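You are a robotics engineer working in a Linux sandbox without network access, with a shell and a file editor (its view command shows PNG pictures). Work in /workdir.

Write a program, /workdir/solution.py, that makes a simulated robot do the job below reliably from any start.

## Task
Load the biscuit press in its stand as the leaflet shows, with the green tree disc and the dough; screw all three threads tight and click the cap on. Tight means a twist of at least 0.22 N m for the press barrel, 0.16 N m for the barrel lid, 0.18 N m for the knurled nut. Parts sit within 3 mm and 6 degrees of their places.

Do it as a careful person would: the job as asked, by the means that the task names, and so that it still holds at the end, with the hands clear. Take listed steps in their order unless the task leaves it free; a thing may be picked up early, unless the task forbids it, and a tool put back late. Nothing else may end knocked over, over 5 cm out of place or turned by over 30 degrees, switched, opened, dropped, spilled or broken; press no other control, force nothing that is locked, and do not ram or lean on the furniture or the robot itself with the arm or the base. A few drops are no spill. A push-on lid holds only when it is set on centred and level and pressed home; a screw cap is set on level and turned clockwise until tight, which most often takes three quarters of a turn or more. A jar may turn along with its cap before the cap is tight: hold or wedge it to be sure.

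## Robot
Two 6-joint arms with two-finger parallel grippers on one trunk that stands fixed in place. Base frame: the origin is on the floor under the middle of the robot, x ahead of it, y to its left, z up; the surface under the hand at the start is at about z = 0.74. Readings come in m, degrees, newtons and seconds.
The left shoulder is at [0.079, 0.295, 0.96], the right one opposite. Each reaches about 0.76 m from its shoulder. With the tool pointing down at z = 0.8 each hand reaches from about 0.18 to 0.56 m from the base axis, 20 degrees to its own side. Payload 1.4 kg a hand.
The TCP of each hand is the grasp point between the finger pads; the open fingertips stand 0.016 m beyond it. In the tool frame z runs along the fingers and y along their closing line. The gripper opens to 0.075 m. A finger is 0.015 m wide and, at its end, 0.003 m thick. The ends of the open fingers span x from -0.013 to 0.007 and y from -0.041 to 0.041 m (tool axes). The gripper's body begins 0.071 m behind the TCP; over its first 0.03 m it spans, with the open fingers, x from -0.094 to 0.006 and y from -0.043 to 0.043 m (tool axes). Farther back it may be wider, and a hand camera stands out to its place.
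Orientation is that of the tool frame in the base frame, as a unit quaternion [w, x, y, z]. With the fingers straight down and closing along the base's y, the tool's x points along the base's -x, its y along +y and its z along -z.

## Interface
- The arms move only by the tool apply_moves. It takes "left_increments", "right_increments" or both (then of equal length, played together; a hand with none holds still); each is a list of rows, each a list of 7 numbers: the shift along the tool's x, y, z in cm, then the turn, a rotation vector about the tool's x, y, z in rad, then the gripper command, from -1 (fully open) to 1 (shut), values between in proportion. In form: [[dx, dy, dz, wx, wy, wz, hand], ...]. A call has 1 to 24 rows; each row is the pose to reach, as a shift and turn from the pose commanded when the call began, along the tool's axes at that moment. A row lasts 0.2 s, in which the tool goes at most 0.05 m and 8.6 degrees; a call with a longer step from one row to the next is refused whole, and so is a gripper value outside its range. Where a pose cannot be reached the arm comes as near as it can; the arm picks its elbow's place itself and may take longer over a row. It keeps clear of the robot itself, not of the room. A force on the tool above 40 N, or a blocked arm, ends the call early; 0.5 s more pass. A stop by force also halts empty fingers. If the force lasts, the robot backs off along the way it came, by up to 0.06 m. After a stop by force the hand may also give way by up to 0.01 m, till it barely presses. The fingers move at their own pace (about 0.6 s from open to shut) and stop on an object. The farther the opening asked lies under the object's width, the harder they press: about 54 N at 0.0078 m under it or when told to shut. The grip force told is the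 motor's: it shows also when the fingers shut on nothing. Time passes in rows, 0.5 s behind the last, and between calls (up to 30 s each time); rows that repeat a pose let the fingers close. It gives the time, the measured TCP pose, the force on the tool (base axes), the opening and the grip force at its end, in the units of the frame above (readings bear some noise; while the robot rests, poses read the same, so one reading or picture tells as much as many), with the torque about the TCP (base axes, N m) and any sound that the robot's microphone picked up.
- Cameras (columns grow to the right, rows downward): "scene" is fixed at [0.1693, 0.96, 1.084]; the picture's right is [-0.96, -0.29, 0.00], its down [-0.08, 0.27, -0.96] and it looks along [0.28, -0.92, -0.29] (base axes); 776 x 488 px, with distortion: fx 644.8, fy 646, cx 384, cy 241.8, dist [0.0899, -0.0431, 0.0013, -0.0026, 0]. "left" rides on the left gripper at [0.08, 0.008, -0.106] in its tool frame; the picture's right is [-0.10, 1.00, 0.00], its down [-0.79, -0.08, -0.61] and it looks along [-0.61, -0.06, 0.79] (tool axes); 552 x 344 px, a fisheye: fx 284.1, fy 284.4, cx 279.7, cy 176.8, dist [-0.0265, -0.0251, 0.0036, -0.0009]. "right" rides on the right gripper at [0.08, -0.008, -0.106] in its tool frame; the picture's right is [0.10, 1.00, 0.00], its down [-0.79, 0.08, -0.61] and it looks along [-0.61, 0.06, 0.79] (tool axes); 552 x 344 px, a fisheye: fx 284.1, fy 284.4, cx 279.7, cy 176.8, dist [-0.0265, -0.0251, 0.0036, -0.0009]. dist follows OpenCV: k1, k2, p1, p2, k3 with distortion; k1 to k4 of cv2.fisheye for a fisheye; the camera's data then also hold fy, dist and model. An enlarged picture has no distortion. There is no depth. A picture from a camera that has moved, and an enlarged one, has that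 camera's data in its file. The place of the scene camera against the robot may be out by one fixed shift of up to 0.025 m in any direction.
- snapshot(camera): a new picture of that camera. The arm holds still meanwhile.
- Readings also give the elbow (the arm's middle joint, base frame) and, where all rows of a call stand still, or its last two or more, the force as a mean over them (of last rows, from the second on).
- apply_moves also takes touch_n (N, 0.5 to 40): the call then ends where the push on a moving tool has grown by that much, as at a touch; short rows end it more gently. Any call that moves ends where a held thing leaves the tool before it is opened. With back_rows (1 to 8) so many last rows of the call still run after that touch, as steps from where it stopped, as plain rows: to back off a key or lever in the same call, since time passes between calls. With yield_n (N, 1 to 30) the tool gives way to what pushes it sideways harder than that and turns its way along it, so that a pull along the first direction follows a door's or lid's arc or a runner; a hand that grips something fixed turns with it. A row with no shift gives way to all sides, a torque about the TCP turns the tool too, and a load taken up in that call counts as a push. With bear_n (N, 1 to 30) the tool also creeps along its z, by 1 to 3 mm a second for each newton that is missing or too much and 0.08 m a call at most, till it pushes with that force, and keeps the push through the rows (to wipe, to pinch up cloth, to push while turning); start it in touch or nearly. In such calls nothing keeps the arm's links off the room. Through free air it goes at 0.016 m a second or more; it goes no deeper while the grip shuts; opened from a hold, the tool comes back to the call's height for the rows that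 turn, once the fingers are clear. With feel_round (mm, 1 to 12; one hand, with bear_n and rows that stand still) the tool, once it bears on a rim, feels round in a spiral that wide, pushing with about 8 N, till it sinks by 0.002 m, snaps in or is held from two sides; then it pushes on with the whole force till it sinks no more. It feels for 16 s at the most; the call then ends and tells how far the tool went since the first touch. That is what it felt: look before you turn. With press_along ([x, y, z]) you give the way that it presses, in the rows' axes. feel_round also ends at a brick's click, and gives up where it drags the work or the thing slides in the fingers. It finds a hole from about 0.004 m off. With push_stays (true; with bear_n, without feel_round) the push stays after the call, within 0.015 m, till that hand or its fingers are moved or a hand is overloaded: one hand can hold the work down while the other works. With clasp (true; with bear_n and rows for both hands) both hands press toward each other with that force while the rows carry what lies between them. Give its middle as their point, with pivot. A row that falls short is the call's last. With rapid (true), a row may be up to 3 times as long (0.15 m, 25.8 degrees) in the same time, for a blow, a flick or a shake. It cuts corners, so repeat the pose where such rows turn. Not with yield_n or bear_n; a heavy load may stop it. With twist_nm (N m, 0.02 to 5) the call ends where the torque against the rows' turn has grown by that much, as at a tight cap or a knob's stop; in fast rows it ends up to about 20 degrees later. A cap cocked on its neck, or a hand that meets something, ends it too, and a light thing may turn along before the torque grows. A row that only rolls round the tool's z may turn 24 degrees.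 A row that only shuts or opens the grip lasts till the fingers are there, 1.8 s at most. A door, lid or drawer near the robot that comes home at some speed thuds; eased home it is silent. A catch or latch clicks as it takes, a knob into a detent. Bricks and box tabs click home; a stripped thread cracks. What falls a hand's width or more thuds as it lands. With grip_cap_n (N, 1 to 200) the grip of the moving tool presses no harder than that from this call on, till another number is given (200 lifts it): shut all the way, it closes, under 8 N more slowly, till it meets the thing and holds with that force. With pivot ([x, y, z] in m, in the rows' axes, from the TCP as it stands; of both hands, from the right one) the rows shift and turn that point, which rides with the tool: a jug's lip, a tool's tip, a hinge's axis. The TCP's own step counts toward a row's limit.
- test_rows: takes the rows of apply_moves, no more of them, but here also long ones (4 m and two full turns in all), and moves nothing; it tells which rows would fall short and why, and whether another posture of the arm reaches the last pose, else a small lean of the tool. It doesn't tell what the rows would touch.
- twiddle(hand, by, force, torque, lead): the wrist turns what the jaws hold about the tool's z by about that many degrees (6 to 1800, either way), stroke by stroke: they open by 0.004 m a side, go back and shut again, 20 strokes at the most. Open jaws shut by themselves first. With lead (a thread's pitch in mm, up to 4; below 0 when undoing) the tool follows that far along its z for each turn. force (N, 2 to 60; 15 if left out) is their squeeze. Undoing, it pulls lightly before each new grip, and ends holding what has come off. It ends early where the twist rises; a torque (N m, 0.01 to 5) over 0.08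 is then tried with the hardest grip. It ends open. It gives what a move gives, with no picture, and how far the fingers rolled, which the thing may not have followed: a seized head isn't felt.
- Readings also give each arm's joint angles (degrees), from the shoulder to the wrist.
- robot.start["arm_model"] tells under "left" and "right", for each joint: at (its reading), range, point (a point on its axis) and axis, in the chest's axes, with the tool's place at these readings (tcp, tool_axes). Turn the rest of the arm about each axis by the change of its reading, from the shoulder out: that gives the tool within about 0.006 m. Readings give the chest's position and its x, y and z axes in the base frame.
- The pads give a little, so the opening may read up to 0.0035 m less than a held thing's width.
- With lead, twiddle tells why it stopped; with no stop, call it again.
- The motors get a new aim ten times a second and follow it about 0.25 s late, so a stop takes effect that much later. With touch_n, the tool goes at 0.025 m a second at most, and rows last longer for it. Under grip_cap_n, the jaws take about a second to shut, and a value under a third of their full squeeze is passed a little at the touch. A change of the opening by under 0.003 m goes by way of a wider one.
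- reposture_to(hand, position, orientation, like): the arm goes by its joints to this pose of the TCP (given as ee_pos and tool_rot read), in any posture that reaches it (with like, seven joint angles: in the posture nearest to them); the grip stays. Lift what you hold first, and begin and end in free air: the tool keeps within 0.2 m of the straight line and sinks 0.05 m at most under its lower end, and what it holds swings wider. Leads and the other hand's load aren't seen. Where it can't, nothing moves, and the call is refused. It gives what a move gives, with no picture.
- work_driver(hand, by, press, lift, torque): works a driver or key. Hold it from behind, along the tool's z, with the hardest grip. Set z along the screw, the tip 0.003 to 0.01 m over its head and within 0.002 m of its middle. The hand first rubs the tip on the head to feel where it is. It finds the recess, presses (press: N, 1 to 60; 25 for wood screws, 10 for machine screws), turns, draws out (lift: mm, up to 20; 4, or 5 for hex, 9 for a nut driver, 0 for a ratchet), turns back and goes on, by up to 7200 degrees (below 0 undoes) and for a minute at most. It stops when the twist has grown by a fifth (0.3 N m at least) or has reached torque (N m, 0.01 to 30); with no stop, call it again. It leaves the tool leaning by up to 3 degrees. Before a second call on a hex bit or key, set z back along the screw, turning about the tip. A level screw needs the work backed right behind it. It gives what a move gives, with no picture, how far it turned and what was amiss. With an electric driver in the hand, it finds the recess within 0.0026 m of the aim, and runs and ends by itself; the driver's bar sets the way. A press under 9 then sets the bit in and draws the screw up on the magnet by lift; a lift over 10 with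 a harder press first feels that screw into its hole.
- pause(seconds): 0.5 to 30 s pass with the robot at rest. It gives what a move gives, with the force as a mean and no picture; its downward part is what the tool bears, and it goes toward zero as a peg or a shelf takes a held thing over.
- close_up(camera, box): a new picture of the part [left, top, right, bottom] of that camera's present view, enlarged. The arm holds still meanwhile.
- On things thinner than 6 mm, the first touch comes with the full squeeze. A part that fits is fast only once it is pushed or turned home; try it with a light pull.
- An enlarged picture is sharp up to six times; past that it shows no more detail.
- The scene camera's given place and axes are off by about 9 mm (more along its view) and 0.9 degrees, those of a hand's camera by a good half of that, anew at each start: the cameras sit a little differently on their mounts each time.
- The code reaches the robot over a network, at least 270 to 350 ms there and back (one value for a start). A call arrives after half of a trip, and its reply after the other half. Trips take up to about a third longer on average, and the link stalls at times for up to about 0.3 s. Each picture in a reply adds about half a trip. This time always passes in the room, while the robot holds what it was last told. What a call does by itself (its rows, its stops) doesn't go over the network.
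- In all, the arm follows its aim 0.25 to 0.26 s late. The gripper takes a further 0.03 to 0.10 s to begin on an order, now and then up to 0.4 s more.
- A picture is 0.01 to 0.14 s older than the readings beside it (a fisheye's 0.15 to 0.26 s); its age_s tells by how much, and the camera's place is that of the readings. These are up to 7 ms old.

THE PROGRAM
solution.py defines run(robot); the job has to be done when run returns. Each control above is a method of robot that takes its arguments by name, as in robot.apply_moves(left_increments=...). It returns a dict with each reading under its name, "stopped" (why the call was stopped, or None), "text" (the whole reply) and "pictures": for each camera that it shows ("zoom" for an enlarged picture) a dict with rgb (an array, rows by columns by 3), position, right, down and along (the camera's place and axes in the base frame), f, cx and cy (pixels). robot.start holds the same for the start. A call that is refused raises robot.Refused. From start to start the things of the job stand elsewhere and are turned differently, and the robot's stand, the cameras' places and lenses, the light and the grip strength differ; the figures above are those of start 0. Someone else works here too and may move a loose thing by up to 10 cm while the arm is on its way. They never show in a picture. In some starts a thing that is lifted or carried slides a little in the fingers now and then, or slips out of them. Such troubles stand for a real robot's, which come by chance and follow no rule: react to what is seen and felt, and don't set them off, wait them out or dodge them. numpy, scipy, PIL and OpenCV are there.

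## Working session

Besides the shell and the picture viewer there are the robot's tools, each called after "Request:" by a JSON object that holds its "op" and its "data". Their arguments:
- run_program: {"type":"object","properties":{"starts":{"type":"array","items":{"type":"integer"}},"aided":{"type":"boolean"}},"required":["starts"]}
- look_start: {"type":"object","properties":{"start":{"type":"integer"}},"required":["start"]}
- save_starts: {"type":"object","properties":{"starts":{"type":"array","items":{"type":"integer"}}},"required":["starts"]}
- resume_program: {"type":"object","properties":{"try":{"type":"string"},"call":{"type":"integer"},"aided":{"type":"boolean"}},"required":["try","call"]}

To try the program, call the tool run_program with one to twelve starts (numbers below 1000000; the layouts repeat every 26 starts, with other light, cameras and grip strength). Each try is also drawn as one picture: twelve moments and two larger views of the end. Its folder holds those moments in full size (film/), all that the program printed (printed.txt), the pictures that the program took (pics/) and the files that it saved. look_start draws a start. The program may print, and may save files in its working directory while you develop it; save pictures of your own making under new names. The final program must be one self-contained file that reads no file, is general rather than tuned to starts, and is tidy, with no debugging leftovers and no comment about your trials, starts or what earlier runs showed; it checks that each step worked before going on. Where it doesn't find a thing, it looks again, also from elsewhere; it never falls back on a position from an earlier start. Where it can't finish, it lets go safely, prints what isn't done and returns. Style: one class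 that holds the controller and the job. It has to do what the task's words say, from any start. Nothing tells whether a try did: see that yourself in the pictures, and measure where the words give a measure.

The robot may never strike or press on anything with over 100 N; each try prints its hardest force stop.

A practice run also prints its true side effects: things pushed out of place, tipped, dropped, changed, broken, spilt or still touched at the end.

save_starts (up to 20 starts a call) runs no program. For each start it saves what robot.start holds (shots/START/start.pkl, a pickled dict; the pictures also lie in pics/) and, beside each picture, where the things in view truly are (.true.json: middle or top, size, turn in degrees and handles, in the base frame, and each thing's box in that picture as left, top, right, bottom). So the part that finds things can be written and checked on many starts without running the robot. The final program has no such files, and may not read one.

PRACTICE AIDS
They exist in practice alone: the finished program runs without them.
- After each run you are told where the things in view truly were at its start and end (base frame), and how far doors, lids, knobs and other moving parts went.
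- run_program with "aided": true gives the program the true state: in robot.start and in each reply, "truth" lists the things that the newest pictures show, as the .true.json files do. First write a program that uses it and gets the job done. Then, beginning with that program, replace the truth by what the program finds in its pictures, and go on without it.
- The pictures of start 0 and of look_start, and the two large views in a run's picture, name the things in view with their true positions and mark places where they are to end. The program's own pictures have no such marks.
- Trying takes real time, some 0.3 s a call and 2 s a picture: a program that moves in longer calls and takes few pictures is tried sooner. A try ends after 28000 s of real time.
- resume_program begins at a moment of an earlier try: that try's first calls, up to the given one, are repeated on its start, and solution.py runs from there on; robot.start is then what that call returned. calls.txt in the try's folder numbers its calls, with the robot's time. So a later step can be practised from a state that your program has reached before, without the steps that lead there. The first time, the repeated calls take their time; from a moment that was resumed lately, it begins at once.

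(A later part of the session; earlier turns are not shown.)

```bash
cd /workdir; cat src/i_handling.py
```

```text
    # ------------------------------------------------------------------- choosing and taking grips

    @staticmethod
    def grips(name, final):
        """Tool poses in a part's frame, by symmetry and kind of grip, and what each kind costs. Final
        grips can put the part in its place; the others only move or turn it on the table."""
        spec = PARTS[name]
        width, heights, pitches, shallows = spec.width, [spec.grip], spec.pitches, [0]
        sides, outs = (np.radians([0, -13, 13, -26, 26]), [0] if final else [0, -0.044]) if name == "bar" else ([0], [0])
        if not final:
            pitches = np.radians([35, 45, 25, 51, 54, 15, 56, 57.5, 58.5, 0, -15, -30, -45, 68, 80, 90, -60, -75])
            shallows = [0, 4 * MM, 8 * MM]
            if name in TURNING_GRIPS:
                width, *heights = np.array(TURNING_GRIPS[name]) * MM
        rank, height, side, out, shallow = grid(range(len(pitches)), heights, sides, outs, shallows)
        kinds = shift(out, 0, 0) @ grip_pose(side, pitches[rank], np.abs(height)) @ rise(-shallow)
        symmetries, over = turn(Z, np.arange(0, 6.2, spec.period)), rise(HEIGHT[name]) @ turn(X, np.pi)
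        kinds[height < 0] = over @ kinds[height < 0]
        if name == "dough":
            symmetries = np.r_[symmetries, symmetries @ over]
        opening = min(width + 0.022, FULL_OPENING)
        balls, solids = hand_balls(opening), [(np.eye(4), solid) for solid in SOLIDS[name]]
        fits = clearance(carried(kinds, balls), balls[:, 3], solids)[:, 1:].min(1) > MM
        fits &= (shallow < 6 * MM) | (np.abs(pitches[rank]) < 59 * DEG)
        costs = 0.3 * np.minimum(rank, 10) + np.abs(side) - 40 * out + 700 * shallow
        return Record(poses=symmetries[:, None] @ kinds[fits], costs=costs[fits], width=width, opening=opening)

    def rate(self, hand, opening, solids, stages):
        """How cramped each grip is over some stages; infinite where out of reach or in touch."""
        cost = np.where(carried(stages[0], hand_balls(opening)[::5])[..., Z].min(-1) > TABLE, 0, np.inf)
        for tools in stages:
            live = np.isfinite(cost)
            joints = self.joints_for(hand, tools[live])
            room = joint_room(joints)
            added = np.where(room > DEG, np.clip(1 - room / (20 * DEG), 0, 1) ** 2, np.inf)
            gaps = self.gaps(hand, joints[room > DEG], opening, solids)
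            added[room > DEG] += np.where(gaps > 0, 2 * np.clip(1 - gaps / 0.025, 0, 1) ** 2, np.inf).sum(-1)
            added += 8 * np.clip((50 * DEG - joints[:, 2]) / (30 * DEG), 0, 1) ** 2
            added += sum(2 * (np.abs(tools[live] - tool).max((1, 2), initial=0) < 0.1) for tool in self.missed)
            cost[live] += added + 0.1 * ((joints - JOINT_ZEROS)[:, 4:] ** 2).sum(1)
        return cost

    def rate_grips(self, name, pose, grips, lift=0.04):
        """What it costs to take or leave a part at a pose, by hand, symmetry and kind of grip."""
        tools, solids = pose @ grips.poses, self.solids([name])
        return np.array([self.rate(hand, grips.opening, solids, [tools, backed_off(tools), rise(lift) @ tools])
                         for hand in HANDS])

    def choose(self, source, grips, take, put, target=None):
        """The best hand and grips to move a part, from the costs of taking and of leaving it."""
        cost = take.min(1) + put.min(1) + grips.costs
        side, kind = np.unravel_index(cost.argmin(), cost.shape)
        take, put = (grips.poses[costs[side, :, kind].argmin(), kind] for costs in (take, put))
        elbow = self.joints_for(HANDS[side], source @ take)[2] if cost.min() < np.inf else 0
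        return Record(cost=cost.min(), hand=HANDS[side], grips=grips, take=take, put=put, target=target, elbow=elbow)

    def plan(self, name, source):
        """A plan to bring a part from a pose to its place."""
        spec, grips = PARTS[name], self.grips(name, True)
        place = self.pose("stand") @ turn(Z, spec.yaw) @ rise(spec.gates[-1].end + 2 * MM)
        put = self.rate_grips(name, place, grips, spec.gates[0].mouth - spec.gates[-1].end + 0.012)
        return self.choose(source, grips, self.rate_grips(name, source, grips), put)

    def free_places(self, name):
        """Level poses on bare table with room around for a part, in no order."""
        points = CELLS[inner_cells(self.bare, RADIUS[name] + 0.02)]
        nearest = np.minimum(*(norm((points - shoulder(hand))[:, :2], axis=1) for hand in HANDS))
        room = clearance(points[:, None], 0, self.solids([name]))[:, 1:].min(1)
        points = self.random.permutation(points[(nearest > 0.25) & (nearest < 0.55) & (room > 0.08)])
        return shift(*points.T) @ turn(Z, self.random.uniform(0, 2 * np.pi, len(points)))

    def plan_stopover(self, name):
        """A plan to set a part down where it can be gripped anew: for its place or, if it has to be turned
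        further, for one more stopover."""
        source, grips, spots = self.pose(name), self.grips(name, False), self.free_places(name)
        ways = [(np.eye(4),) * 2]
        if lean(source) > 40 * DEG and name in HALFWAY:
            ways += [(source,) * 2, tipped(np.radians(HALFWAY[name]))]
        places, rests = np.concatenate([[spots[k::3][:36] @ grounded(name, pose) for pose in way]
                                        for k, way in enumerate(ways)], 1)
        puts = np.array([self.rate_grips(name, rise(2 * MM) @ place, grips) for place in places])
        onward, stops = np.array([self.plan(name, rest).cost for rest in rests]), puts.min(2)
        onward = np.minimum(onward, ((stops[:, None] + stops + grips.costs).min((2, 3)) + onward).min(1) + 5)
        take = self.rate_grips(name, source, grips)
        return min((self.choose(source, grips, take, put + cost, place) for put, cost, place in zip(puts, onward, places)),
                   key=lambda plan: plan.cost)

    def plan_drag(self, name):
        """A plan to slide a flat part over the table, to where there is room and reach to grip it."""
        pose, solids, best = self.pose(name), self.solids([name]), Record(cost=np.inf, elbow=0)
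        tools = shift(*apply(pose, [0, 0, DRAG_HEIGHTS[name]])) @ touch_poses(range(-30, 61, 10), (-90, 0, 90))
        starts = {hand: self.rate(hand, 0, solids, [tools, backed_off(tools)]) for hand in HANDS}
        rim, grips = apply(pose, MESHES[name].edges[::7, 0]), self.grips(name, False)
        room = min(5 * MM, clearance(rim, 0, solids)[1:].min() - MM)
        for length, direction in product((0.04, 0.07), np.arange(0, 360, 20) * DEG):
            ways = shift(*np.outer([np.cos(direction), np.sin(direction), 0], [length / 2, length]))
            if (clearance(rim + ways[:, None, :3, 3], 0, solids)[:, 1:].min() < room
                    or norm((CELLS[self.bare] - (ways[1] @ pose)[:3, 3])[:, :2], axis=1).min() > 0.015):
                continue
            onward = min(self.rate(hand, grips.opening, solids, [ways[1] @ pose @ grips.poses[:, ::3]]).min()
                         for hand in HANDS)
            for hand in HANDS:
                k = np.argsort(starts[hand])[:30]
                half, whole = ways[:, None] @ tools[k]
                cost = 3 * onward + starts[hand][k] + self.rate(hand, 0, solids, [half, whole, backed_off(whole)])
                if cost.min() < best.cost:
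                    tool = tools[k[cost.argmin()]]
                    best = Record(cost=cost.min(), hand=hand, touch=inv(pose) @ tool, way=ways[1],
                                  elbow=self.joints_for(hand, tool)[2])
        return best

    def plan_unjam(self):
        """A plan to slide the disc, which stands aslant in the ring, up onto the rim where it can be gripped.
        Until its high edge is over the rim, a touch near the low edge levers that up."""
        pose, solids = self.pose("disc"), self.solids(["disc", "ring", "stand"])
        uphill = -pose[:3, Z] * [1, 1, 0] / np.sin(lean(pose))
        way, ahead = apply(self.pose("ring"), [0, 0, HEIGHT["ring"]]) + 0.022 * uphill - pose[:3, 3], 4 * MM
        if way @ uphill > 0.015:
            way, ahead = 0.01 * uphill, -0.013
        point = apply(pose, [0, 0, 6 * MM]) + ahead * (uphill + [0, 0, np.tan(lean(pose))])
        tools = shift(*point) @ touch_poses((20, 30, 40), [0]) @ shift(-FINGER_FRONT * MM, 0, 0)
        costs = {hand: self.rate(hand, 0, solids, [tools, backed_off(tools)]) - lean(tools) for hand in HANDS}
        hand = min(HANDS, key=lambda side: costs[side].min())
        return Record(hand=hand, touch=inv(pose) @ tools[costs[hand].argmin()], way=shift(*way))

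    def drag(self, name, plan):
        """Slides a part with the shut fingertips. It has to be looked for afterwards."""
        hand = plan.hand
        self.park(OTHER[hand])
        self.set_jaws(hand, 0)
        self.go(hand, backed_off(self.pose(name) @ plan.touch))
        if self.confirm(hand, name):
            tool = self.pose(name) @ plan.touch
            self.glide(hand, rise(0.022) @ tool)
            self.settle(hand, hand, rise(0.016) @ tool, 2 * MM)
            self.glide(hand, rise(-6 * MM) @ tool, 3 * MM)
            self.drive(hand, self.joints_for(hand, rise(np.array([-5, -3, -1]) * MM) @ tool), push=[1, 2, 3])
            self.glide(hand, plan.way @ tool, 5 * MM, push=3)
            self.glide(hand, rise(0.025) @ self.pose(hand))
            self.value[name] = plan.way @ self.pose(name)
            self.forget(name)
        self.let_go(hand)

    def grip(self, name, plan):
        hand, width = plan.hand, plan.grips.width
        self.park(OTHER[hand])
        self.go(hand, backed_off(self.pose(name) @ plan.take))
        for _ in range(2):
            if not self.confirm(hand, name):
                raise RuntimeError(f"the {name} is not where it was")
            self.set_jaws(hand, plan.grips.opening)
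            self.glide(hand, backed_off(self.pose(name) @ plan.take, 0.3))
            if self.look(hand, [name]):
                break
            self.glide(hand, backed_off(self.pose(name) @ plan.take))
        self.glide(hand, backed_off(self.pose(name) @ plan.take, 0.2))
        self.settle(hand, hand, self.pose(name) @ plan.take, 1.6 * MM, 0.9)
        for _ in range(3) if name == "disc" else ():
            # The disc's lower half has to stay free, so the fingertips' height matters.
            if not self.look(hand, [name]) or self.off(hand, self.pose(name) @ plan.take, 3) < 1.8 * MM:
                break
            self.settle(hand, hand, self.pose(name) @ plan.take, 1.7 * MM, 3)
        self.set_jaws(hand, 0, 4 if name == "dough" else 200)
        if abs(self.opening(hand) - width + MM) > 5 * MM and not (name == "bar" and self.opening(hand) > width / 2):
            self.missed.append(self.pose(name) @ plan.take)
            self.forget(name)
            raise RuntimeError(f"the fingers missed the {name}")

    def pick(self, name, plan):
        hand = plan.hand
        self.grip(name, plan)
        miss = as_step(inv(self.pose(hand) @ PAD) @ self.pose(name) @ plan.take @ PAD) * [1, 0, 1, 0, 1, 0]
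        self.assume(name, PAD @ as_pose(miss) @ inv(plan.put @ PAD), doubts(0.7, 1, 1, 1), hand)
        self.lift(name, 0.04)

    def on_press(self, name):
        return norm((self.pose(name) - self.pose("stand"))[:2, 3]) < 0.03

    def lift(self, name, least):
        """Raises a held part by at least so much, and clear of the press if it is on it."""
        way = max(least, (PARTS[name].gates[0].mouth + 0.025 - self.height(name)) * self.on_press(name))
        self.glide(self.parent[name], rise(way) @ self.pose(self.parent[name]), 8 * MM)

    def check_hold(self, name):
        """Sees how a part sits in the fingers by now."""
        for doubt in (SLIDE, 3 * SLIDE):
            self.loosen(name, doubt)
            if self.look(self.parent[name], [name]):
                return

    def let_go(self, hand):
        self.set_jaws(hand, self.opening(hand) + 0.018)
        self.glide(hand, backed_off(self.pose(hand)))
        self.set_jaws(hand, FULL_OPENING)

    def set_down(self, name, place):
        hand = self.parent[name]
        self.go(hand, rise(0.04) @ place @ inv(self.value[name]))
        self.check_hold(name)
        self.glide(hand, rise(0.012) @ place @ inv(self.value[name]), trust=0.8)
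        self.glide(hand, rise(-1.5 * MM) @ place @ inv(self.value[name]), 3 * MM)
        self.assume(name, place, doubts(4, 0.3, 0.1, 10))
        if lean(place) > 10 * DEG:
            self.forget(name)
        self.let_go(hand)

    def put_aside(self, hand):
        """Sets what a hand holds down on a free place nearby: upright if it can, else as it is held."""
        for name in self.held(hand):
            spots, opening = self.free_places(name)[:300], self.opening(hand) + 0.018
            places = np.r_[spots, spots @ grounded(name, self.pose(name))]
            tools = places @ inv(self.value[name])
            cost = self.rate(hand, opening, self.obstacles(hand), [rise(3 * MM) @ tools, backed_off(tools)])
            cost += 3 * norm((places - self.pose(name))[:, :3, 3], axis=1) + np.repeat([0, 20], len(spots))
            self.set_down(name, places[cost.argmin()])

    def fetch(self, name):
        """Takes a part up with a grip that can put it in its place."""
        for _ in range(6):
            self.search()
            hand = HANDS[int(self.middle(name)[Y] < 0)]
            self.park(OTHER[hand])
            if self.view(hand, self.middle(name), 0.3, 50, ignore=[name]):
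                self.confirm(hand, name)
                self.scan(hand)
                self.search()
            plan = self.plan(name, self.pose(name))
            if plan.elbow < STRETCHED:
                plan = min(plan, self.plan_stopover(name), key=lambda option: option.cost)
            if plan.elbow < STRETCHED and name in DRAG_HEIGHTS:
                slide = self.plan_drag(name)
                if slide.elbow > plan.elbow + 5 * DEG:
                    self.drag(name, slide)
                    continue
            if plan.cost == np.inf:
                break
            self.pick(name, plan)
            if plan.target is None:
                return
            self.set_down(name, plan.target)
        self.likely &= ~cells_near(self.middle(name), 0.05)
        self.forget(name)
        raise RuntimeError(f"no grip on the {name} can bring it to its place")
```

```bash
cd /workdir; cat src/e_state.py; cat src/dev.py; cat e7.py exp.py e6.py
```

```text
# ---------------------------------------------------------------------------------------- the job

FRICTION = np.array([0.4, 0.15, 0.37, 0.38, 0.25, 0.33]) * DEG
FRICTION_BY_LOAD = np.array([0, 0.05, 0, 0, 0, 0]) * DEG
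STIFFNESS = np.array([80, 80, 80, 10, 10, 10])
SAG = np.array([0, 0.04, 0.03, 0.3, 0.23, 0]) * DEG
JOINT_DOUBTS = np.array([0.8, 1, 0.8, 3.5, 2.5, 3.5]) * DEG
PLAY, BACKLASH = 0.06 * DEG, 0.135 * DEG


def doubts(across, along, tilt, spin=0.01):
    """Standard deviations of a pose, given in mm and degrees."""
    return np.array([across * MM, across * MM, along * MM, tilt * DEG, tilt * DEG, spin * DEG])


def part(width, grip, pitches, gates, seat, lead=0, period=10, yaw=0):
    """How a part is held and where it goes, in mm and degrees. The fingertips are so far above the part's
    foot, the other heights are those of that foot above the table. At each gate the part is lined up
    with a guide just above one height, then lowered to another. It looks the same after each period."""
    return Record(width=width * MM, grip=grip * MM, pitches=np.array(pitches) * DEG, seat=seat * MM, lead=lead * MM,
                  gates=[Record(guide=guide, mouth=mouth * MM, end=end * MM) for guide, mouth, end in gates],
                  period=period * DEG, yaw=yaw * DEG)


PARTS = {
    "ring": part(56, 6.5, (35, 43, 25, 49, 15, 5), [("stand", 24, 18.5)], 14, period=60),
    "disc": part(45, 2.2, (35, 45, 25, 52, 15, 5), [("ring", 32, 29)], 18),
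    "barrel": part(45, 42, (50, 58, 42, 66, 34), [("ring", 32, 30.7)], 23.2, lead=3),
    "dough": part(34, 52, (45, 55, 35, 65, 25, 75, 15), [("barrel", 114, 70)], 23),
    "plunger": part(10, 67, (55, 65, 45, 75, 35), [("barrel", 113, 89)], 88),
    "lid": part(17.6, 18.5, (52, 56, 48), [("plunger", 223, 124), ("barrel", 113, 110.8)], 103.3, lead=3),
    "bar": part(37.8, 2.5, (48, 51, 44), [("plunger", 223, 149), ("lid", 139, 121)], 118.3, period=180, yaw=91),
    "nut": part(32, 3.5, (48, 51, 44), [("plunger", 223, 149), ("lid", 139, 133.3)], 127.3, lead=2),
    "cap": part(38, 10.5, (45, 52, 38, 53.5), [("plunger", 223, 212.5)], 211),
}
STAND_VIEWS = ((0.45, 51, 0, 0), (0.3, 40, 35, -30), (0.28, 65, 0, 30), (0.3, 40, -35, 30), (0.4, 60, 20, 0))
# Widths and fingertip heights (mm) for turning a fallen part; a height below 0 is that of a grip from underneath.
TURNING_GRIPS = {"ring": (56, 6.5, -6.5), "barrel": (45, 42, 72), "plunger": (10, 67, 112), "lid": (54.7, 3, -21),
                 "cap": (38, 10.5, -3.5)}
# Tilts (degrees) at which a part may be let go on its way upright, and the tilts at which it then comes to rest.
HALFWAY = {"ring": (90, 90), "barrel": (90, 90), "dough": (90, 90), "plunger": (96.6, 96.6), "lid": (36, 0),
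           "cap": (84, 90)}
DRAG_HEIGHTS = {"ring": 10 * MM, "disc": 6 * MM, "bar": 8 * MM, "nut": 11 * MM}
# A disc that falls off the middle jams aslant in the ring or stays on top of it; the bar may get turned.
MISHAPS = {
    "disc": [turn(Z, yaw * DEG) @ shift(aside * MM, 0, height * MM) @ turn(Y, -tilt * DEG)
             for aside, height, tilt in ((3.5, 23.5, 23), (9, 27, 18), (19, 32, 0)) for yaw in range(0, 360, 30)],
    "bar": rise(PARTS["bar"].seat) @ turn(Z, np.arange(0, 180, 5) * DEG),
}
SLIDE = np.array([3 * MM, 0.2 * MM, 3 * MM, 0.4 * DEG, 4 * DEG, 0.4 * DEG])


class PressLoader:
    def __init__(self, robot):
        self.robot, self.reply = robot, robot.pause(seconds=1)
        self.value, self.parent, self.slot = {}, {}, {}
        self.spread = np.zeros((0, 0))
        self.things, self.arms = [], {}
        self.bare, self.likely = np.zeros(CELLS.shape[:2], bool), np.ones(CELLS.shape[:2], bool)
        self.random = np.random.default_rng(0)
        self.snapped, self.missed, self.known = False, [], set()
        for hand in HANDS:
            self.add_arm(hand)

    def add_arm(self, hand):
        """Starts the filter's picture of an arm: its errors are unknown, but they nearly cancel
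        where the tool hangs ahead of the shoulder."""
        lens, tool = self.robot.snapshot(camera=hand)["pictures"][hand], self.read_tool(hand)
        ahead = solve_joints(hand, shift(0.35, -0.28 * SIDE[hand], 0.96) @ turn(Y, np.pi))
        mount = inv(tool) @ self.read_camera(lens)
        self.arms[hand] = Record(lens=lens, mount=mount, command=tool, joints=ahead, jaw=-1.0)
        for i, axis in enumerate(JOINT_AXES):
            doubt = doubts(0.7, 0.7, 0.2, 0.2) if i else doubts(30, 6, 0.5)
            doubt[3 + axis] = JOINT_DOUBTS[i]
            self.assume((hand, i), rise(0 if i else 3 * MM), doubt)
        self.assume((hand, "camera"), mount, doubts(4.5, 5.5, 0.4, 0.4), hand)
        self.assume((hand, "sag"), SAG.copy(), SAG / 6 + 0.025 * DEG)
        self.assume((hand, "play"), np.zeros(6), np.full(6, PLAY))
        slopes = self.relative(None, hand)[1][:3]
        self.learn(slopes, slopes @ self.spread @ slopes.T, np.zeros(3), np.eye(3) / (2.5 * MM) ** 2)
        self.note_joints(hand)

    # ------------------------------------------------------------------------------- readings

    def read_tool(self, hand):
        pose = shift(*self.reply[hand + "_ee_pos"])
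        pose[:3, :3] = Rotation.from_quat(np.roll(self.reply[hand + "_tool_rot"], -1)).as_matrix()
        return pose

    @staticmethod
    def read_camera(picture):
        pose = shift(*picture["position"])
        pose[:3, :3] = Rotation.from_matrix(np.c_[picture["right"], picture["down"], picture["along"]]).as_matrix()
        return pose

    def opening(self, hand):
        return self.reply[hand + "_grip_width"]

    def note_joints(self, hand):
        """Takes in a reading of the tool. The arm trails its first motor by that joint's backlash,
        and what is known of the joints' play fades as they move."""
        arm, joints = self.arms[hand], solve_joints(hand, self.read_tool(hand))
        joints[0] += np.clip(arm.joints[0] - joints[0], -BACKLASH, BACKLASH)
        kept, slot = np.exp(-np.abs(joints - arm.joints).max() / (8 * DEG)), self.slot[hand, "play"]
        self.value[hand, "play"] *= kept
        self.spread[slot] *= kept
        self.spread[:, slot] *= kept
        self.loosen((hand, "play"), np.full(6, PLAY * np.sqrt(1 - kept ** 2)))
        arm.joints = joints

    def take_in(self, reply):
        self.reply = reply
        self.snapped |= "snap" in reply["text"]
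        for hand in HANDS:
            self.note_joints(hand)

    # ----------------------------------------------------------------------------- the filter

    def assume(self, name, value, doubt, parent=None):
        """Starts a pose, or a vector of six, anew."""
        if name not in self.slot:
            self.slot[name] = slice(len(self.spread), len(self.spread) + 6)
            self.spread = np.pad(self.spread, (0, 6))
        if name in SOLIDS and name not in self.things:
            self.things.append(name)
        self.value[name], self.parent[name] = value, parent
        self.spread[self.slot[name]] = self.spread[:, self.slot[name]] = 0
        self.loosen(name, doubt)

    def forget(self, name):
        self.value[name], self.parent[name] = self.pose(name), None
        self.things = [thing for thing in self.things if thing != name]

    def loosen(self, name, doubt):
        """Adds doubt in the axes of what carries a thing: about the pads, else about its own foot."""
        value, axes = self.value[name], np.eye(6)
        if value.ndim == 2:
            gripped = name in PARTS and self.parent[name] in HANDS
            axes = adjoint(inv(value) @ (PAD if gripped else shift(*value[:3, 3])))
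        self.spread[self.slot[name], self.slot[name]] += axes * doubt ** 2 @ axes.T

    def true_frames(self, hand, joints):
        loads = joint_loads(hand, joints, ARM_WEIGHTS)
        give = self.value[hand, "sag"] * loads + self.value[hand, "play"]
        give[..., 4] += BACKLASH * np.tanh(loads[..., 4] / 0.05)
        return frames(hand, joints + give, [self.value[hand, i] for i in range(6)])

    def joints_for(self, hand, tool):
        """The joint readings at which the tool truly has this pose."""
        joints = solve_joints(hand, tool)
        for _ in range(3):
            joints = solve_joints(hand, frames(hand, joints)[6] @ inv(self.true_frames(hand, joints)[6]) @ tool)
        return joints

    def locate(self, name):
        """A pose in the base frame, and how it moves with the filter's state."""
        slopes = np.zeros((6, len(self.spread)))
        if name is None:
            return np.eye(4), slopes
        if name in HANDS:
            joints = self.arms[name].joints
            chain, screws = self.true_frames(name, joints), slopes[:, self.slot[name, "play"]]
            for i, (axis, sign) in enumerate(zip(JOINT_AXES, joint_signs(name))):
                slopes[:, self.slot[name, i]] = motion = adjoint(chain[i])
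                screws[:, i] = sign * motion[:, 3 + axis]
            slopes[:, self.slot[name, "sag"]] = screws * joint_loads(name, joints, ARM_WEIGHTS)
            return chain[6], slopes
        pose, slopes = self.locate(self.parent[name])
        pose = pose @ self.value[name]
        slopes[:, self.slot[name]] = adjoint(pose)
        return pose, slopes

    def pose(self, name):
        return self.locate(name)[0]

    def middle(self, name):
        return apply(self.pose(name), [0, 0, HEIGHT[name] / 2])

    def relative(self, origin, name):
        """A pose in another's frame, and how it steps in its own axes with the filter's state."""
        (base, base_slopes), (pose, slopes) = self.locate(origin), self.locate(name)
        return inv(base) @ pose, adjoint(inv(pose)) @ (slopes - base_slopes)

    def attach(self, name, parent, doubt):
        """From now on the thing moves with a hand, with the stand or (None) not at all."""
        self.value[name], slopes = self.relative(parent, name)
        self.parent[name] = parent
        self.spread[self.slot[name]] = slopes @ self.spread
        self.spread[:, self.slot[name]] = self.spread @ slopes.T
        self.loosen(name, doubt)

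    def learn(self, slopes, spread, step, information):
        """Updates the state from a pose that had this spread and was then refined by this step."""
        gain = np.linalg.solve(spread, slopes @ self.spread).T
        self.spread -= gain @ (spread - inv(inv(spread) + information)) @ gain.T
        for name, slot in self.slot.items():
            if self.value[name].ndim == 1:
                self.value[name] = self.value[name] + gain[slot] @ step
            else:
                change = as_pose(gain[slot] @ step)
                self.value[name], axes = self.value[name] @ change, adjoint(inv(change))
                self.spread[slot] = axes @ self.spread[slot]
                self.spread[:, slot] = self.spread[:, slot] @ axes.T
        self.spread = (self.spread + self.spread.T) / 2



# ======================= development only =======================
import sys, time, pickle, traceback, os, glob
np.set_printoptions(suppress=True, linewidth=220, precision=2)
TRUE = {'filling stand': 'stand', 'disc ring': 'ring', 'tree disc': 'disc', 'chilled dough roll': 'dough', 'press plunger': 'plunger',
        'finger bar': 'bar', 'press barrel': 'barrel', 'barrel lid': 'lid', 'knurled nut': 'nut', 'push cap': 'cap', 'heart disc': 'heart',
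        'star disc': 'star', 'dough coaster': 'coaster', 'biscuit press leaflet': 'leaflet'}
U = np.r_[[1e3] * 3, [1 / DEG] * 3]
def true_pose(t):
    n = TRUE[t['name']]
    return shift(*t['centre']) @ turn(Z, t['yaw'] * DEG) @ turn(Y, t['tilt'] * DEG) @ rise(-HEIGHT[n] / 2)

class Spy:
    def __init__(s, robot):
        s.r = robot; s.start = robot.start; s.Refused = robot.Refused; s.n = 0; s.truth = {}; s.rows = []; s.real = 0; s.take(robot.start); s.pics = 0
    def take(s, r):
        for t in r.get('truth') or []:
            if t['name'] in TRUE: s.truth[TRUE[t['name']]] = t
    def __getattr__(s, name):
        def call(**kw):
            t0 = time.time(); r = getattr(s.r, name)(**kw); s.real += time.time() - t0; s.n += 1; s.last = r; s.take(r); s.pics += name == 'close_up'
            extra = [l for l in r['text'].split('\n') if not l.startswith(('left_', 'right_', 'time:', 'chest ', 'stops so far', 'head pan', 'left joints allow', 'right joints allow'))]
            if name not in ('close_up', 'snapshot') and (extra or r['stopped']): print('   #%d' % s.n, name, '|'.join(extra), '' if not r['stopped'] or r['stopped'] in r['text'] else r['stopped'])
            return r
        return call

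class Dev(PressLoader):
    verbose = False
    def __init__(self, robot):
        os.makedirs('d', exist_ok=True)
        if robot.start.get('time', 1) == 0: super().__init__(Spy(robot))
        else: self.robot = Spy(robot); self.restore('/workdir/runs/%s/state_%s.pkl' % RESUME)
    def send(self, hand, aims, **o):
        q0 = self.arms[hand].joints; ok = super().send(hand, aims, **o); a = self.arms[hand]
        self.robot.rows.append(dict(n=self.robot.n, hand=hand, q0=q0, aims=solve_joints(hand, aims), q=a.joints, o=o, by=sys._getframe(2).f_code.co_name, reply={k: v for k, v in self.reply.items() if k not in ('text', 'pictures', 'truth')}))
        if self.verbose:
            print('   #%d' % self.robot.n, hand, len(aims), o, 'p', self.pose(hand)[:3, 3] * 1e3, 'lag', (aims[-1] - self.read_tool(hand))[:3, 3] * 1e3, 'F', self.reply[hand + '_force'], 'M', self.reply[hand + '_ft_torque'], 'w', self.opening(hand), self.reply[hand + '_grip_force'])
        return ok
    def picture(self, hand, box=None):
        n = self.robot.n; T = frames(hand, self.arms[hand].joints)[6]; self.pic = p = super().picture(hand, box); e = as_step(inv(T) @ frames(hand, self.arms[hand].joints)[6]) * U
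        if self.robot.n > n + 1: print('   #%d retook %d sway' % (n, self.robot.n - n - 1), e.round(1))
        return p
    def close_up(self, hand, box):
        shot = super().close_up(hand, box); shot.n = self.robot.n; shot.rgb = self.pic['rgb']; shot.tool = frames(hand, self.arms[hand].joints)[6]; return shot
    def match(self, shot, name, *a, **k):
        fit = super().match(shot, name, *a, **k); self.fit = fit; return fit
    def observe(self, shot, name, *a, **k):
        ok = super().observe(shot, name, *a, **k); f = self.fit; t = self.robot.truth.get(name)
        if not hasattr(shot, 'fits'): print('\n   #%d%s' % (shot.n, shot.hand[0]), end='')
        if f.score: print(' %s%s %.2f' % ('' if ok else 'MISS-', name, f.score) + ('/%.0f/%.1f' % (f.surprise, norm(f.step[:3]) * 1e3) if f.score else ''), end='')
        if not hasattr(shot, 'fits'): shot.fits = {}
        shot.fits[name] = dict(pose=f.pose, ok=ok, score=f.score, pixels=f.line.pixels, w=getattr(f, 'weights', np.zeros(len(f.line.pixels))))
        self.keep(shot)
        return ok
    def keep(self, shot):
        if not os.path.exists('d/%04d.png' % shot.n): cv2.imwrite('d/%04d.png' % shot.n, shot.rgb[..., ::-1])
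        pickle.dump(dict(hand=shot.hand, tool=shot.tool, focal=shot.focal, centre=shot.centre, fits=getattr(shot, 'fits', {}), camera=self.pose((shot.hand, 'camera')),
                         poses={n: self.pose(n) for n in self.things + list(HANDS)}, parent={n: self.parent[n] for n in self.things}, opening={h: self.opening(h) for h in HANDS}, truth=dict(self.robot.truth)), open('d/%04d.pkl' % shot.n, 'wb'))
    def overview(self, hand):
        v = super().overview(hand); n = self.robot.n; cv2.imwrite('d/w%04d.png' % n, self.robot.last['pictures'][hand]['rgb'][..., ::-1])
        pickle.dump(dict(hand=hand, tag='survey', lens={k: x for k, x in v.lens.items() if k != 'rgb'}, camera=v.camera, poses={k: self.pose(k) for k in HANDS}, joints={k: self.arms[k].joints for k in HANDS}, truth=dict(self.robot.truth)), open('d/w%04d.pkl' % n, 'wb'))
        print('   #%d wide %s' % (n, hand), *self.missing()); return v
    def pick(self, name, p):
        print('PICK', name, p.hand, 'cost %.1f pitch %.0f' % (p.cost, 180 - lean(p.put) / DEG), 'at', self.pose(name)[:3, 3] * 1e3, 'tilt %.0f' % (lean(self.pose(name)) / DEG), '' if p.target is None else 'VIA %s' % p.target[:2, 3])
        super().pick(name, p); print('   width', self.opening(p.hand), self.reply[p.hand + '_grip_force']); self.plan_used = p
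    def drag(self, name, p):
        print('DRAG', name, p.hand, 'cost %.1f pitch %.0f elbow %.0f' % (getattr(p, 'cost', 0), 180 - lean(self.pose(name) @ p.touch) / DEG, getattr(p, 'elbow', 0) / DEG), 'at', self.pose(name)[:3, 3] * 1e3, 'way', p.way[:2, 3] * 1e3); super().drag(name, p)
    def insert(self, name):
        self.save(name + '_held'); super().insert(name)
    def lower(self, name, gate):
        e = lambda: (self.pose(name) - self.above(gate, gate.end, name))[:3, 3] * 1e3; a = e(); ok = super().lower(name, gate)
        t = self.robot.truth; tr = (np.array(t[name]['centre']) - t['stand']['centre'])[:2] * 1e3 if name in t else ''
        print('LOWER', name, gate.guide, ok, a.round(1), 'true', tr, e().round(1), 'lean %.1f' % (lean(self.pose(name)) / DEG), 'grip', (as_step(inv(PAD) @ self.value[name] @ self.plan_used.put @ PAD) * U).round(1), self.reply[self.parent[name] + '_force']); return ok
    def drive(self, hand, path, *a, **k):
        y = heading(self.pose(hand)[:, Y]); z = self.pose(hand)[2, 3]; ok = super().drive(hand, path, *a, **k)
        if sys._getframe(1).f_code.co_name == 'settle': print(' s%.1f' % (norm((frames(hand, path[-1])[6] - self.read_tool(hand))[:3, 3]) * 1e3), end='')
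        if 'push' in k: print('   #%d turn %.0f dz %.1f twist %.2f w %.1f top %.1f' % (self.robot.n, wrap(y - heading(self.pose(hand)[:, Y])) / DEG, (self.pose(hand)[2, 3] - z) * 1e3, self.twist(hand), self.opening(hand) * 1e3, self.height(self.mounted()[-1]) * 1e3), 'pad', ((self.pose(hand) @ PAD - self.pose('stand'))[:3, 3] * 1e3).round(1), self.reply[hand + '_force'])
        return ok
    def sits(self, name, h):
        ok = super().sits(name, h); show(self, name); ok or print('DOES NOT SIT'); return ok
    def step(self, name):
        self.save(name); super().step(name)
    def save(self, tag):
        print('== checkpoint', tag, 'call', self.robot.n, 'time', self.reply['time'], 'real %.0f' % (time.time() - T0))
        pickle.dump((self.robot.n, {k: v for k, v in vars(self).items() if k not in ('robot', 'fit', 'pic')}), open('state_%s.pkl' % tag, 'wb'))
    def restore(self, path):
        self.robot.n, d = pickle.load(open(path, 'rb')); vars(self).update(d)
        fs = [f for f in sorted(glob.glob(os.path.dirname(path) + '/d/*.pkl')) if int(f[-8:-4]) <= self.robot.n]
        if fs: self.robot.truth = pickle.load(open(fs[-1], 'rb'))['truth']
    def from_truth(self):
        for n, t in self.robot.truth.items():
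            if n not in self.things: self.assume(n, true_pose(t), doubts(5, 0.3, 0.1, 3 if n in ('stand', 'ring', 'bar') else .01))

_print = print
def print(*a, **k):
    if 'end' in k or 'file' in k: return _print(*a, **k)
    _print('\n' + ' '.join(map(str, a)), end='', flush=True)
def show(d, name):
    T = inv(d.pose('stand')) @ d.pose(name); t = d.robot.truth
    print('>>', name, 'foot', (T[:3, 3] * 1e3).round(1), 'lean %.1f yaw %.1f' % (lean(T) / DEG, heading(T[:, X]) / DEG), 'stand', (d.pose('stand')[:2, 3] * 1e3).round(1), '%.1f' % (heading(d.pose('stand')[:, X]) / DEG),
          *(['TRUE', (np.array(t[name]['centre']) - [*t['stand']['centre'][:2], .74 + HEIGHT[name] / 2]) * 1e3, t[name]['yaw'], t[name]['tilt'], t['stand']['centre'][:2], t['stand']['yaw']] if name in t else []))
T0 = time.time()
def run(robot):
    global T0
    T0 = time.time(); out = sys.stdout; sys.stdout = open('log.txt', 'w', buffering=1); d = Dev(robot)
    try: experiment(d)
    except Exception: traceback.print_exc(file=sys.stdout); print(traceback.format_exc()[-500:], file=out)
    pickle.dump(d.robot.rows, open('rows.pkl', 'wb'))
    print('calls', d.robot.n, 'pics', d.robot.pics, 'real %.0f' % (time.time() - T0), 'in calls %.0f' % d.robot.real, getattr(d, 'verdict', ''), file=out); sys.stdout = out



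def experiment(d):
    n = int(os.getcwd().split('start')[-1]); rng = np.random.default_rng(n); step = d.step; spec = PARTS['bar']; yaw = spec.yaw
    def told(tag):
        d.robot.snapshot(camera='left'); d.robot.snapshot(camera='right'); print('XX', tag, [d.robot.truth[k]['yaw'] for k in ('stand', 'barrel', 'lid', 'bar', 'nut')])
    def stepped(_, name):
        if name == 'bar' and n % 3 == 0: spec.yaw = yaw + rng.choice([-1, 1]) * rng.uniform(7, 40) * DEG; print('XX off by', round((spec.yaw - yaw) / DEG))
        step(name); spec.yaw = yaw
        if name == 'nut' and n % 3 == 1:
            for off in (12, 0):
                told('before'); spec.yaw = yaw + off * DEG; d.square('bar')
            told('after')
    Dev.step = stepped; d.load()

def experiment(d):
    d.load()


def told(d, name):
    d.robot.snapshot(camera='left'); d.robot.snapshot(camera='right'); t = d.robot.truth
    return '%s true %s tilt %s' % (name, ((np.array(t[name]['centre']) - [*t['stand']['centre'][:2], .74]) * 1e3).round(), t[name]['tilt'])
def disc_drops(d):
    rng = np.random.default_rng(int(d.reply['left_ee_pos'][0] * 1e5)); d.survey(); d.step('ring'); name = 'disc'; d.save(name); gate = PARTS[name].gates[0]
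    for k in range(7):
        try:
            if d.take_stock(name): print('XX SEATED', told(d, name)); break
            if k: print('XX STOCK', told(d, name), 'est', name in d.things, ((d.pose(name) - d.pose('stand'))[:3, 3] * 1e3).round(), round(lean(d.pose(name)) / DEG))
            d.fetch(name); hand = d.parent[name]
            d.go(hand, d.above(gate, gate.mouth + 0.025, name) @ inv(d.value[name])); d.inspect(name, 'ring', [hand])
            a, r, h = rng.uniform(0, 6.3), rng.uniform(4.5, 13), rng.uniform(3, 18)
            d.settle(hand, name, shift(r * MM * np.cos(a), r * MM * np.sin(a), 0) @ d.above(gate, gate.mouth + h * MM, name))
            d.forget(name); d.set_jaws(hand, 0.06); d.robot.pause(seconds=1); print('XX DROP r %.0f h %.0f' % (r, h), told(d, name)); d.retire()
        except RuntimeError as e: print('XX', e, told(d, name)); d.retire()
    d.retire()
def drops(d):
    rng = np.random.default_rng(int(d.reply['left_ee_pos'][0] * 1e5)); d.survey()
    for name in rng.permutation(['ring', 'barrel', 'plunger', 'lid', 'cap', 'nut', 'dough', 'bar']).tolist() + rng.permutation(['ring', 'barrel', 'plunger', 'lid', 'cap']).tolist():
        gate = PARTS[name].gates[0]; d.save(name); d.missed = []
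        try:
            d.fetch(name); hand = d.parent[name]
            goal = d.joints_for(hand, d.above(gate, gate.mouth + 0.025, name) @ inv(d.value[name])); f = rng.uniform(0.1, 0.9)
            d.travel(hand, d.arms[hand].joints * (1 - f) + goal * f); z = d.height(name)
            d.forget(name); d.set_jaws(hand, 0.075); d.robot.pause(seconds=2); print('XX DROP h %.0f' % (z * 1e3), told(d, name)); d.retire()
        except RuntimeError as e: print('XX first', e, told(d, name)); d.retire()
        for k in range(3):
            try: d.fetch(name); print('XX GOT', told(d, name)); d.retire(); break
            except RuntimeError as e: print('XX', e, told(d, name)); d.retire()
            if d.missing() and k: return
def experiment(d):
    (disc_drops if int(os.getcwd().split('start')[-1]) % 2 else drops)(d)
```

```bash
cd /workdir; grep -n "checkpoint nut " runs/051_start231/log.txt; awk '/checkpoint nut_held/,/checkpoint cap /' runs/051_start231/log.txt | cut -c1-190 | tail -75
```

```text
252:== checkpoint nut call 487 time 1019.9 real 1120
== checkpoint nut_held call 500 time 1063.6 real 1143
   #503r plunger 0.71/1/1.3 nut 0.60/1/2.3
   #504l plunger 0.85/1/1.0 nut 0.83/1/2.0 s5.3 s1.8
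   #507r plunger 0.69/1/1.0 nut 0.59/0/0.8
   #508l plunger 0.83/2/1.1 nut 0.78/0/1.3
   #510 turn 0 dz -4.5 twist -0.02 w 30.6 top 118.4 pad [ -0.3  -1.1 226.4] [-3.0, -2.7, -1.0]
   #512 turn 0 dz -2.7 twist -0.03 w 30.6 top 118.4 pad [ -0.1  -1.2 218.6] [-1.5, -0.7, -1.7]
   #517 turn -0 dz -5.2 twist -0.05 w 30.4 top 118.4 pad [ -1.   -2.1 171.6] [-0.1, 0.1, -1.2]
   #519 turn 0 dz -4.1 twist -0.02 w 30.4 top 118.4 pad [ -1.   -1.6 161.6] [0.0, -1.3, -1.1]
LOWER nut plunger True [ 0.   0.1 76.7] true [-1. -1.] [-1.1 -1.5 -0.7] lean 1.3 grip [ 0.7  0.   1.1 -0.1  0.1  0.2] [0.0, -1.3, -1.1]
   #520r stand 0.89/0/0.3 lid 0.46/0/0.3 nut 0.59/0/0.6
   #521l lid 0.68/3/1.4 nut 0.61/0/1.3 s2.4 s2.8 s1.0
   #525r stand 0.74/2/1.4 lid 0.47/0/0.2 nut 0.59/0/0.6
   #526l MISS-lid 0.11/0/0.3 MISS-nut 0.12/0/0.1 s1.9
   #528r stand 0.82/0/0.3 lid 0.52/0/0.2 nut 0.61/0/0.6
   #529l MISS-lid 0.16/0/0.1 MISS-nut 0.16/0/0.6
   #531 turn -0 dz -2.4 twist -0.01 w 30.4 top 118.3 pad [  0.1  -0.6 146.7] [-1.8, -1.7, -0.9]
LOWER nut lid True [-0.3  0.2  9.7] true [-1.  0.] [ 0.5 -0.2  0.1] lean 0.3 grip [ 0.6 -0.   1.3 -0.1  0.1  0.2] [-1.8, -1.7, -0.9]
   #532 turn 60 dz -2.7 twist 0.07 w 30.4 top 133.3 pad [ -1.7  -0.7 144. ] [-1.1, -3.8, 2.5]
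   #533 turn 0 dz 1.6 twist 0.04 w 30.4 top 133.3 pad [ -0.8  -0.5 145.7] [-1.1, -3.5, -1.5] s2.1
   #539 turn 120 dz -2.3 twist 0.12 w 30.4 top 133.0 pad [ -1.8  -1.5 142.4] [-1.4, -3.5, 2.2]
   #540 turn 0 dz 2.2 twist 0.04 w 30.4 top 133.0 pad [ -1.5  -2.  144.6] [0.1, 1.5, -0.6]
   #541l nut 0.75/2/1.7
   #546 turn 119 dz -2.3 twist 0.10 w 30.2 top 132.8 pad [ -4.1   0.1 144.5] [-1.2, -4.1, 3.8]
   #547 turn 0 dz 1.9 twist 0.08 w 30.2 top 132.8 pad [ -3.    0.  146.4] [-1.4, -2.2, -0.7]
   #552 turn 120 dz -2.0 twist 0.12 w 30.2 top 132.1 pad [ -3.2   0.1 143.2] [-1.2, -3.7, 1.7]
   #553 turn -0 dz 1.5 twist -0.01 w 30.2 top 132.1 pad [ -1.9  -0.5 144.7] [-1.0, -1.9, -0.7]
   #554l nut 0.71/1/1.2
   #559 turn 120 dz -2.1 twist 0.10 w 30.3 top 131.2 pad [ -3.2  -0.3 138.8] [0.4, -3.2, 0.9]
   #560 turn 0 dz 1.9 twist 0.00 w 30.3 top 131.2 pad [ -2.3  -0.7 140.7] [-1.4, -3.6, -2.5]
   #565 turn 119 dz -1.9 twist 0.09 w 30.1 top 130.6 pad [ -2.3  -0.4 142.8] [-1.1, -3.5, 2.9]
   #566 turn 0 dz 1.5 twist 0.05 w 30.1 top 130.6 pad [ -1.   -0.9 144.3] [-2.1, -2.6, -0.1]
   #567l nut 0.74/0/0.8
   #572 turn 120 dz -1.5 twist 0.14 w 30.1 top 129.7 pad [ -2.8  -0.2 138.9] [0.8, -1.4, 0.7]
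   #573 turn 0 dz 2.4 twist 0.01 w 30.1 top 129.7 pad [ -1.6  -1.1 141.4] [-0.6, -1.4, -3.1]
   #578 turn 120 dz -1.9 twist 0.09 w 30.0 top 129.1 pad [ -1.9  -0.8 139.9] [0.4, -2.2, 1.8]
   #579 turn 0 dz 1.7 twist 0.02 w 30.0 top 129.1 pad [ -1.1  -1.2 141.5] [-0.9, -2.5, -1.5]
   #580l nut 0.64/0/0.6
   #585 turn 120 dz -2.3 twist 0.09 w 30.2 top 128.3 pad [ -2.4  -0.7 139.9] [-1.1, -2.7, 2.3]
   #586 turn 0 dz 1.9 twist -0.01 w 30.2 top 128.3 pad [ -0.7  -1.3 141.8] [-1.9, -1.4, 0.8]
   #588 apply_moves right hand out of reach, approached as far as the arm can: row 5 (row 5: the arm would meet the other arm; short by 0.006 m and 0.0 degrees) 
   #590l barrel 0.78/0/1.7 dough 0.91/0/0.9 plunger 0.75/0/0.3 lid 0.49/2/2.0 nut 0.71/0/1.0
   #591r stand 0.71/1/1.2 ring 0.34/0/0.4 barrel 0.44/0/0.7 dough 0.73/0/0.1 plunger 0.52/0/0.2 MISS-lid 0.32/1/0.4 nut 0.66/0/0.3 bar 0.67/1/0.6 bar 0.51/0/0.3
   #595l stand 0.36/1/1.1 MISS-ring 0.25/0/0.3 MISS-barrel 0.15/0/0.3 dough 0.38/1/1.0 MISS-plunger 0.15/0/0.1 MISS-lid 0.23/0/1.1 MISS-nut 0.16/0/0.6
   #596r stand 0.88/1/1.2 ring 0.36/0/0.2 barrel 0.47/0/1.9 dough 0.59/1/1.0 plunger 0.66/0/0.2 lid 0.39/1/0.5 nut 0.59/1/0.8 bar 0.64/6/3.9 MISS-bar 0.27/5/1.0
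   #599l stand 0.86/2/1.2 ring 0.38/0/0.4 barrel 0.69/0/1.9 dough 0.81/1/1.0 plunger 0.82/1/0.2 lid 0.52/1/1.5 nut 0.76/1/1.3
   #600r stand 0.85/3/0.8 ring 0.36/0/0.2 barrel 0.52/0/1.3 dough 0.62/0/1.4 plunger 0.71/0/0.7 lid 0.45/0/0.6 nut 0.58/1/1.2 bar 0.66/0/0.2 bar 0.76/1/1.8
>> bar foot [  0.1   0.4 118.2] lean 2.9 yaw 56.5 stand [386.6 120.6] -173.6 TRUE [  0.    0.  118.5] 63.0 0 [0.387, 0.119] 6.0
DOES NOT SIT
   #603r bar 0.58/0/0.9
   #606r bar 0.56/0/0.8 s7.3 s2.2
   #615l stand 0.70/2/1.6 ring 0.38/0/0.3 barrel 0.70/0/0.7 dough 0.66/2/0.6 plunger 0.86/0/0.1 lid 0.66/0/0.5 nut 0.67/0/0.6
   #616r stand 0.75/1/0.9 barrel 0.58/1/1.5 dough 0.83/1/0.7 plunger 0.85/1/0.7 lid 0.64/1/0.6 nut 0.60/1/0.5 bar 0.78/1/1.4 bar 0.59/1/0.7
>> bar foot [ -0.4   0.2 118.6] lean 0.5 yaw 90.2 stand [386.4 120.7] -173.6 TRUE [  0.    0.  118.5] 97.0 0 [0.387, 0.119] 6.0
   #623 apply_moves stopped in row 23 (right hand): the torque grew by the amount asked; the commanded pose is now the measured one 
   #623 turn 88 dz 0.2 twist -0.02 w 30.0 top 127.7 pad [ -0.3  -0.2 138.2] [0.1, -0.6, 2.9]
   #624l stand 0.77/1/0.8 nut 0.76/1/0.5
   #625 turn 1 dz -2.7 twist 0.15 w 30.0 top 127.3 pad [ -2.3  -0.8 135.4] [-0.1, -0.8, 4.3]
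   #626 turn 2 dz -0.0 twist 0.22 w 30.0 top 127.3 pad [ -3.3  -0.2 135.4] [-0.8, -1.8, 5.4]
   #627 turn 2 dz -0.1 twist 0.25 w 30.0 top 127.3 pad [ -3.4  -0.5 135.3] [0.0, -2.6, 5.0]
   #628 turn 2 dz 0.0 twist 0.34 w 30.0 top 127.3 pad [ -3.5  -0.5 135.4] [0.9, -2.0, 5.8]
   #629 turn 2 dz 0.2 twist 0.28 w 30.0 top 127.3 pad [ -3.4  -0.5 135.6] [0.3, -1.8, 4.2]
   #630 turn 3 dz -0.1 twist 0.27 w 30.0 top 127.3 pad [ -3.4  -0.2 135.5] [-0.2, -3.1, 4.5]
   #631 turn 1 dz -0.1 twist 0.29 w 30.0 top 127.3 pad [ -3.5  -0.2 135.4] [1.4, -2.7, 5.1]
   #632 turn 2 dz -0.2 twist 0.35 w 30.0 top 127.3 pad [ -3.7  -0.  135.2] [-0.3, -3.5, 4.9]
   #633 turn 2 dz 0.1 twist 0.28 w 30.0 top 127.3 pad [ -3.4  -0.2 135.2] [0.9, -1.9, 4.2]
   #634 turn 2 dz 0.2 twist 0.29 w 30.0 top 127.3 pad [ -3.4  -0.3 135.5] [0.7, -1.8, 4.1]
   #635 turn 2 dz -0.3 twist 0.34 w 30.0 top 127.3 pad [ -3.4  -0.2 135.2] [0.7, -2.5, 4.2]
   #636 turn 2 dz 0.3 twist 0.45 w 30.0 top 127.3 pad [ -3.2   0.  135.4] [0.2, -2.9, 3.3]
   #637 turn -0 dz 4.0 twist -0.05 w 30.0 top 127.3 pad [ -1.3  -1.8 139.5] [0.5, 2.9, 0.5]
   #641l stand 0.87/0/0.4 ring 0.34/0/0.4 barrel 0.65/1/1.8 dough 0.78/1/0.2 plunger 0.81/1/0.4 lid 0.50/1/1.3 MISS-bar 0.13/0/0.2
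   #642r stand 0.89/0/0.5 MISS-ring 0.27/0/0.3 barrel 0.47/0/1.3 dough 0.73/0/0.4 plunger 0.56/0/0.1 MISS-lid 0.23/1/0.3 MISS-bar 0.08/0/0.2 nut 0.77/0/1.4 nut 0.52/0/0.7
>> nut foot [  0.    0.3 127.1] lean 0.1 yaw 0.1 stand [386.4 121. ] -173.6 TRUE [  0.   0. 127.] -98.0 0 [0.387, 0.119] 6.0
== checkpoint cap call 642 time 1450.8 real 1728
```

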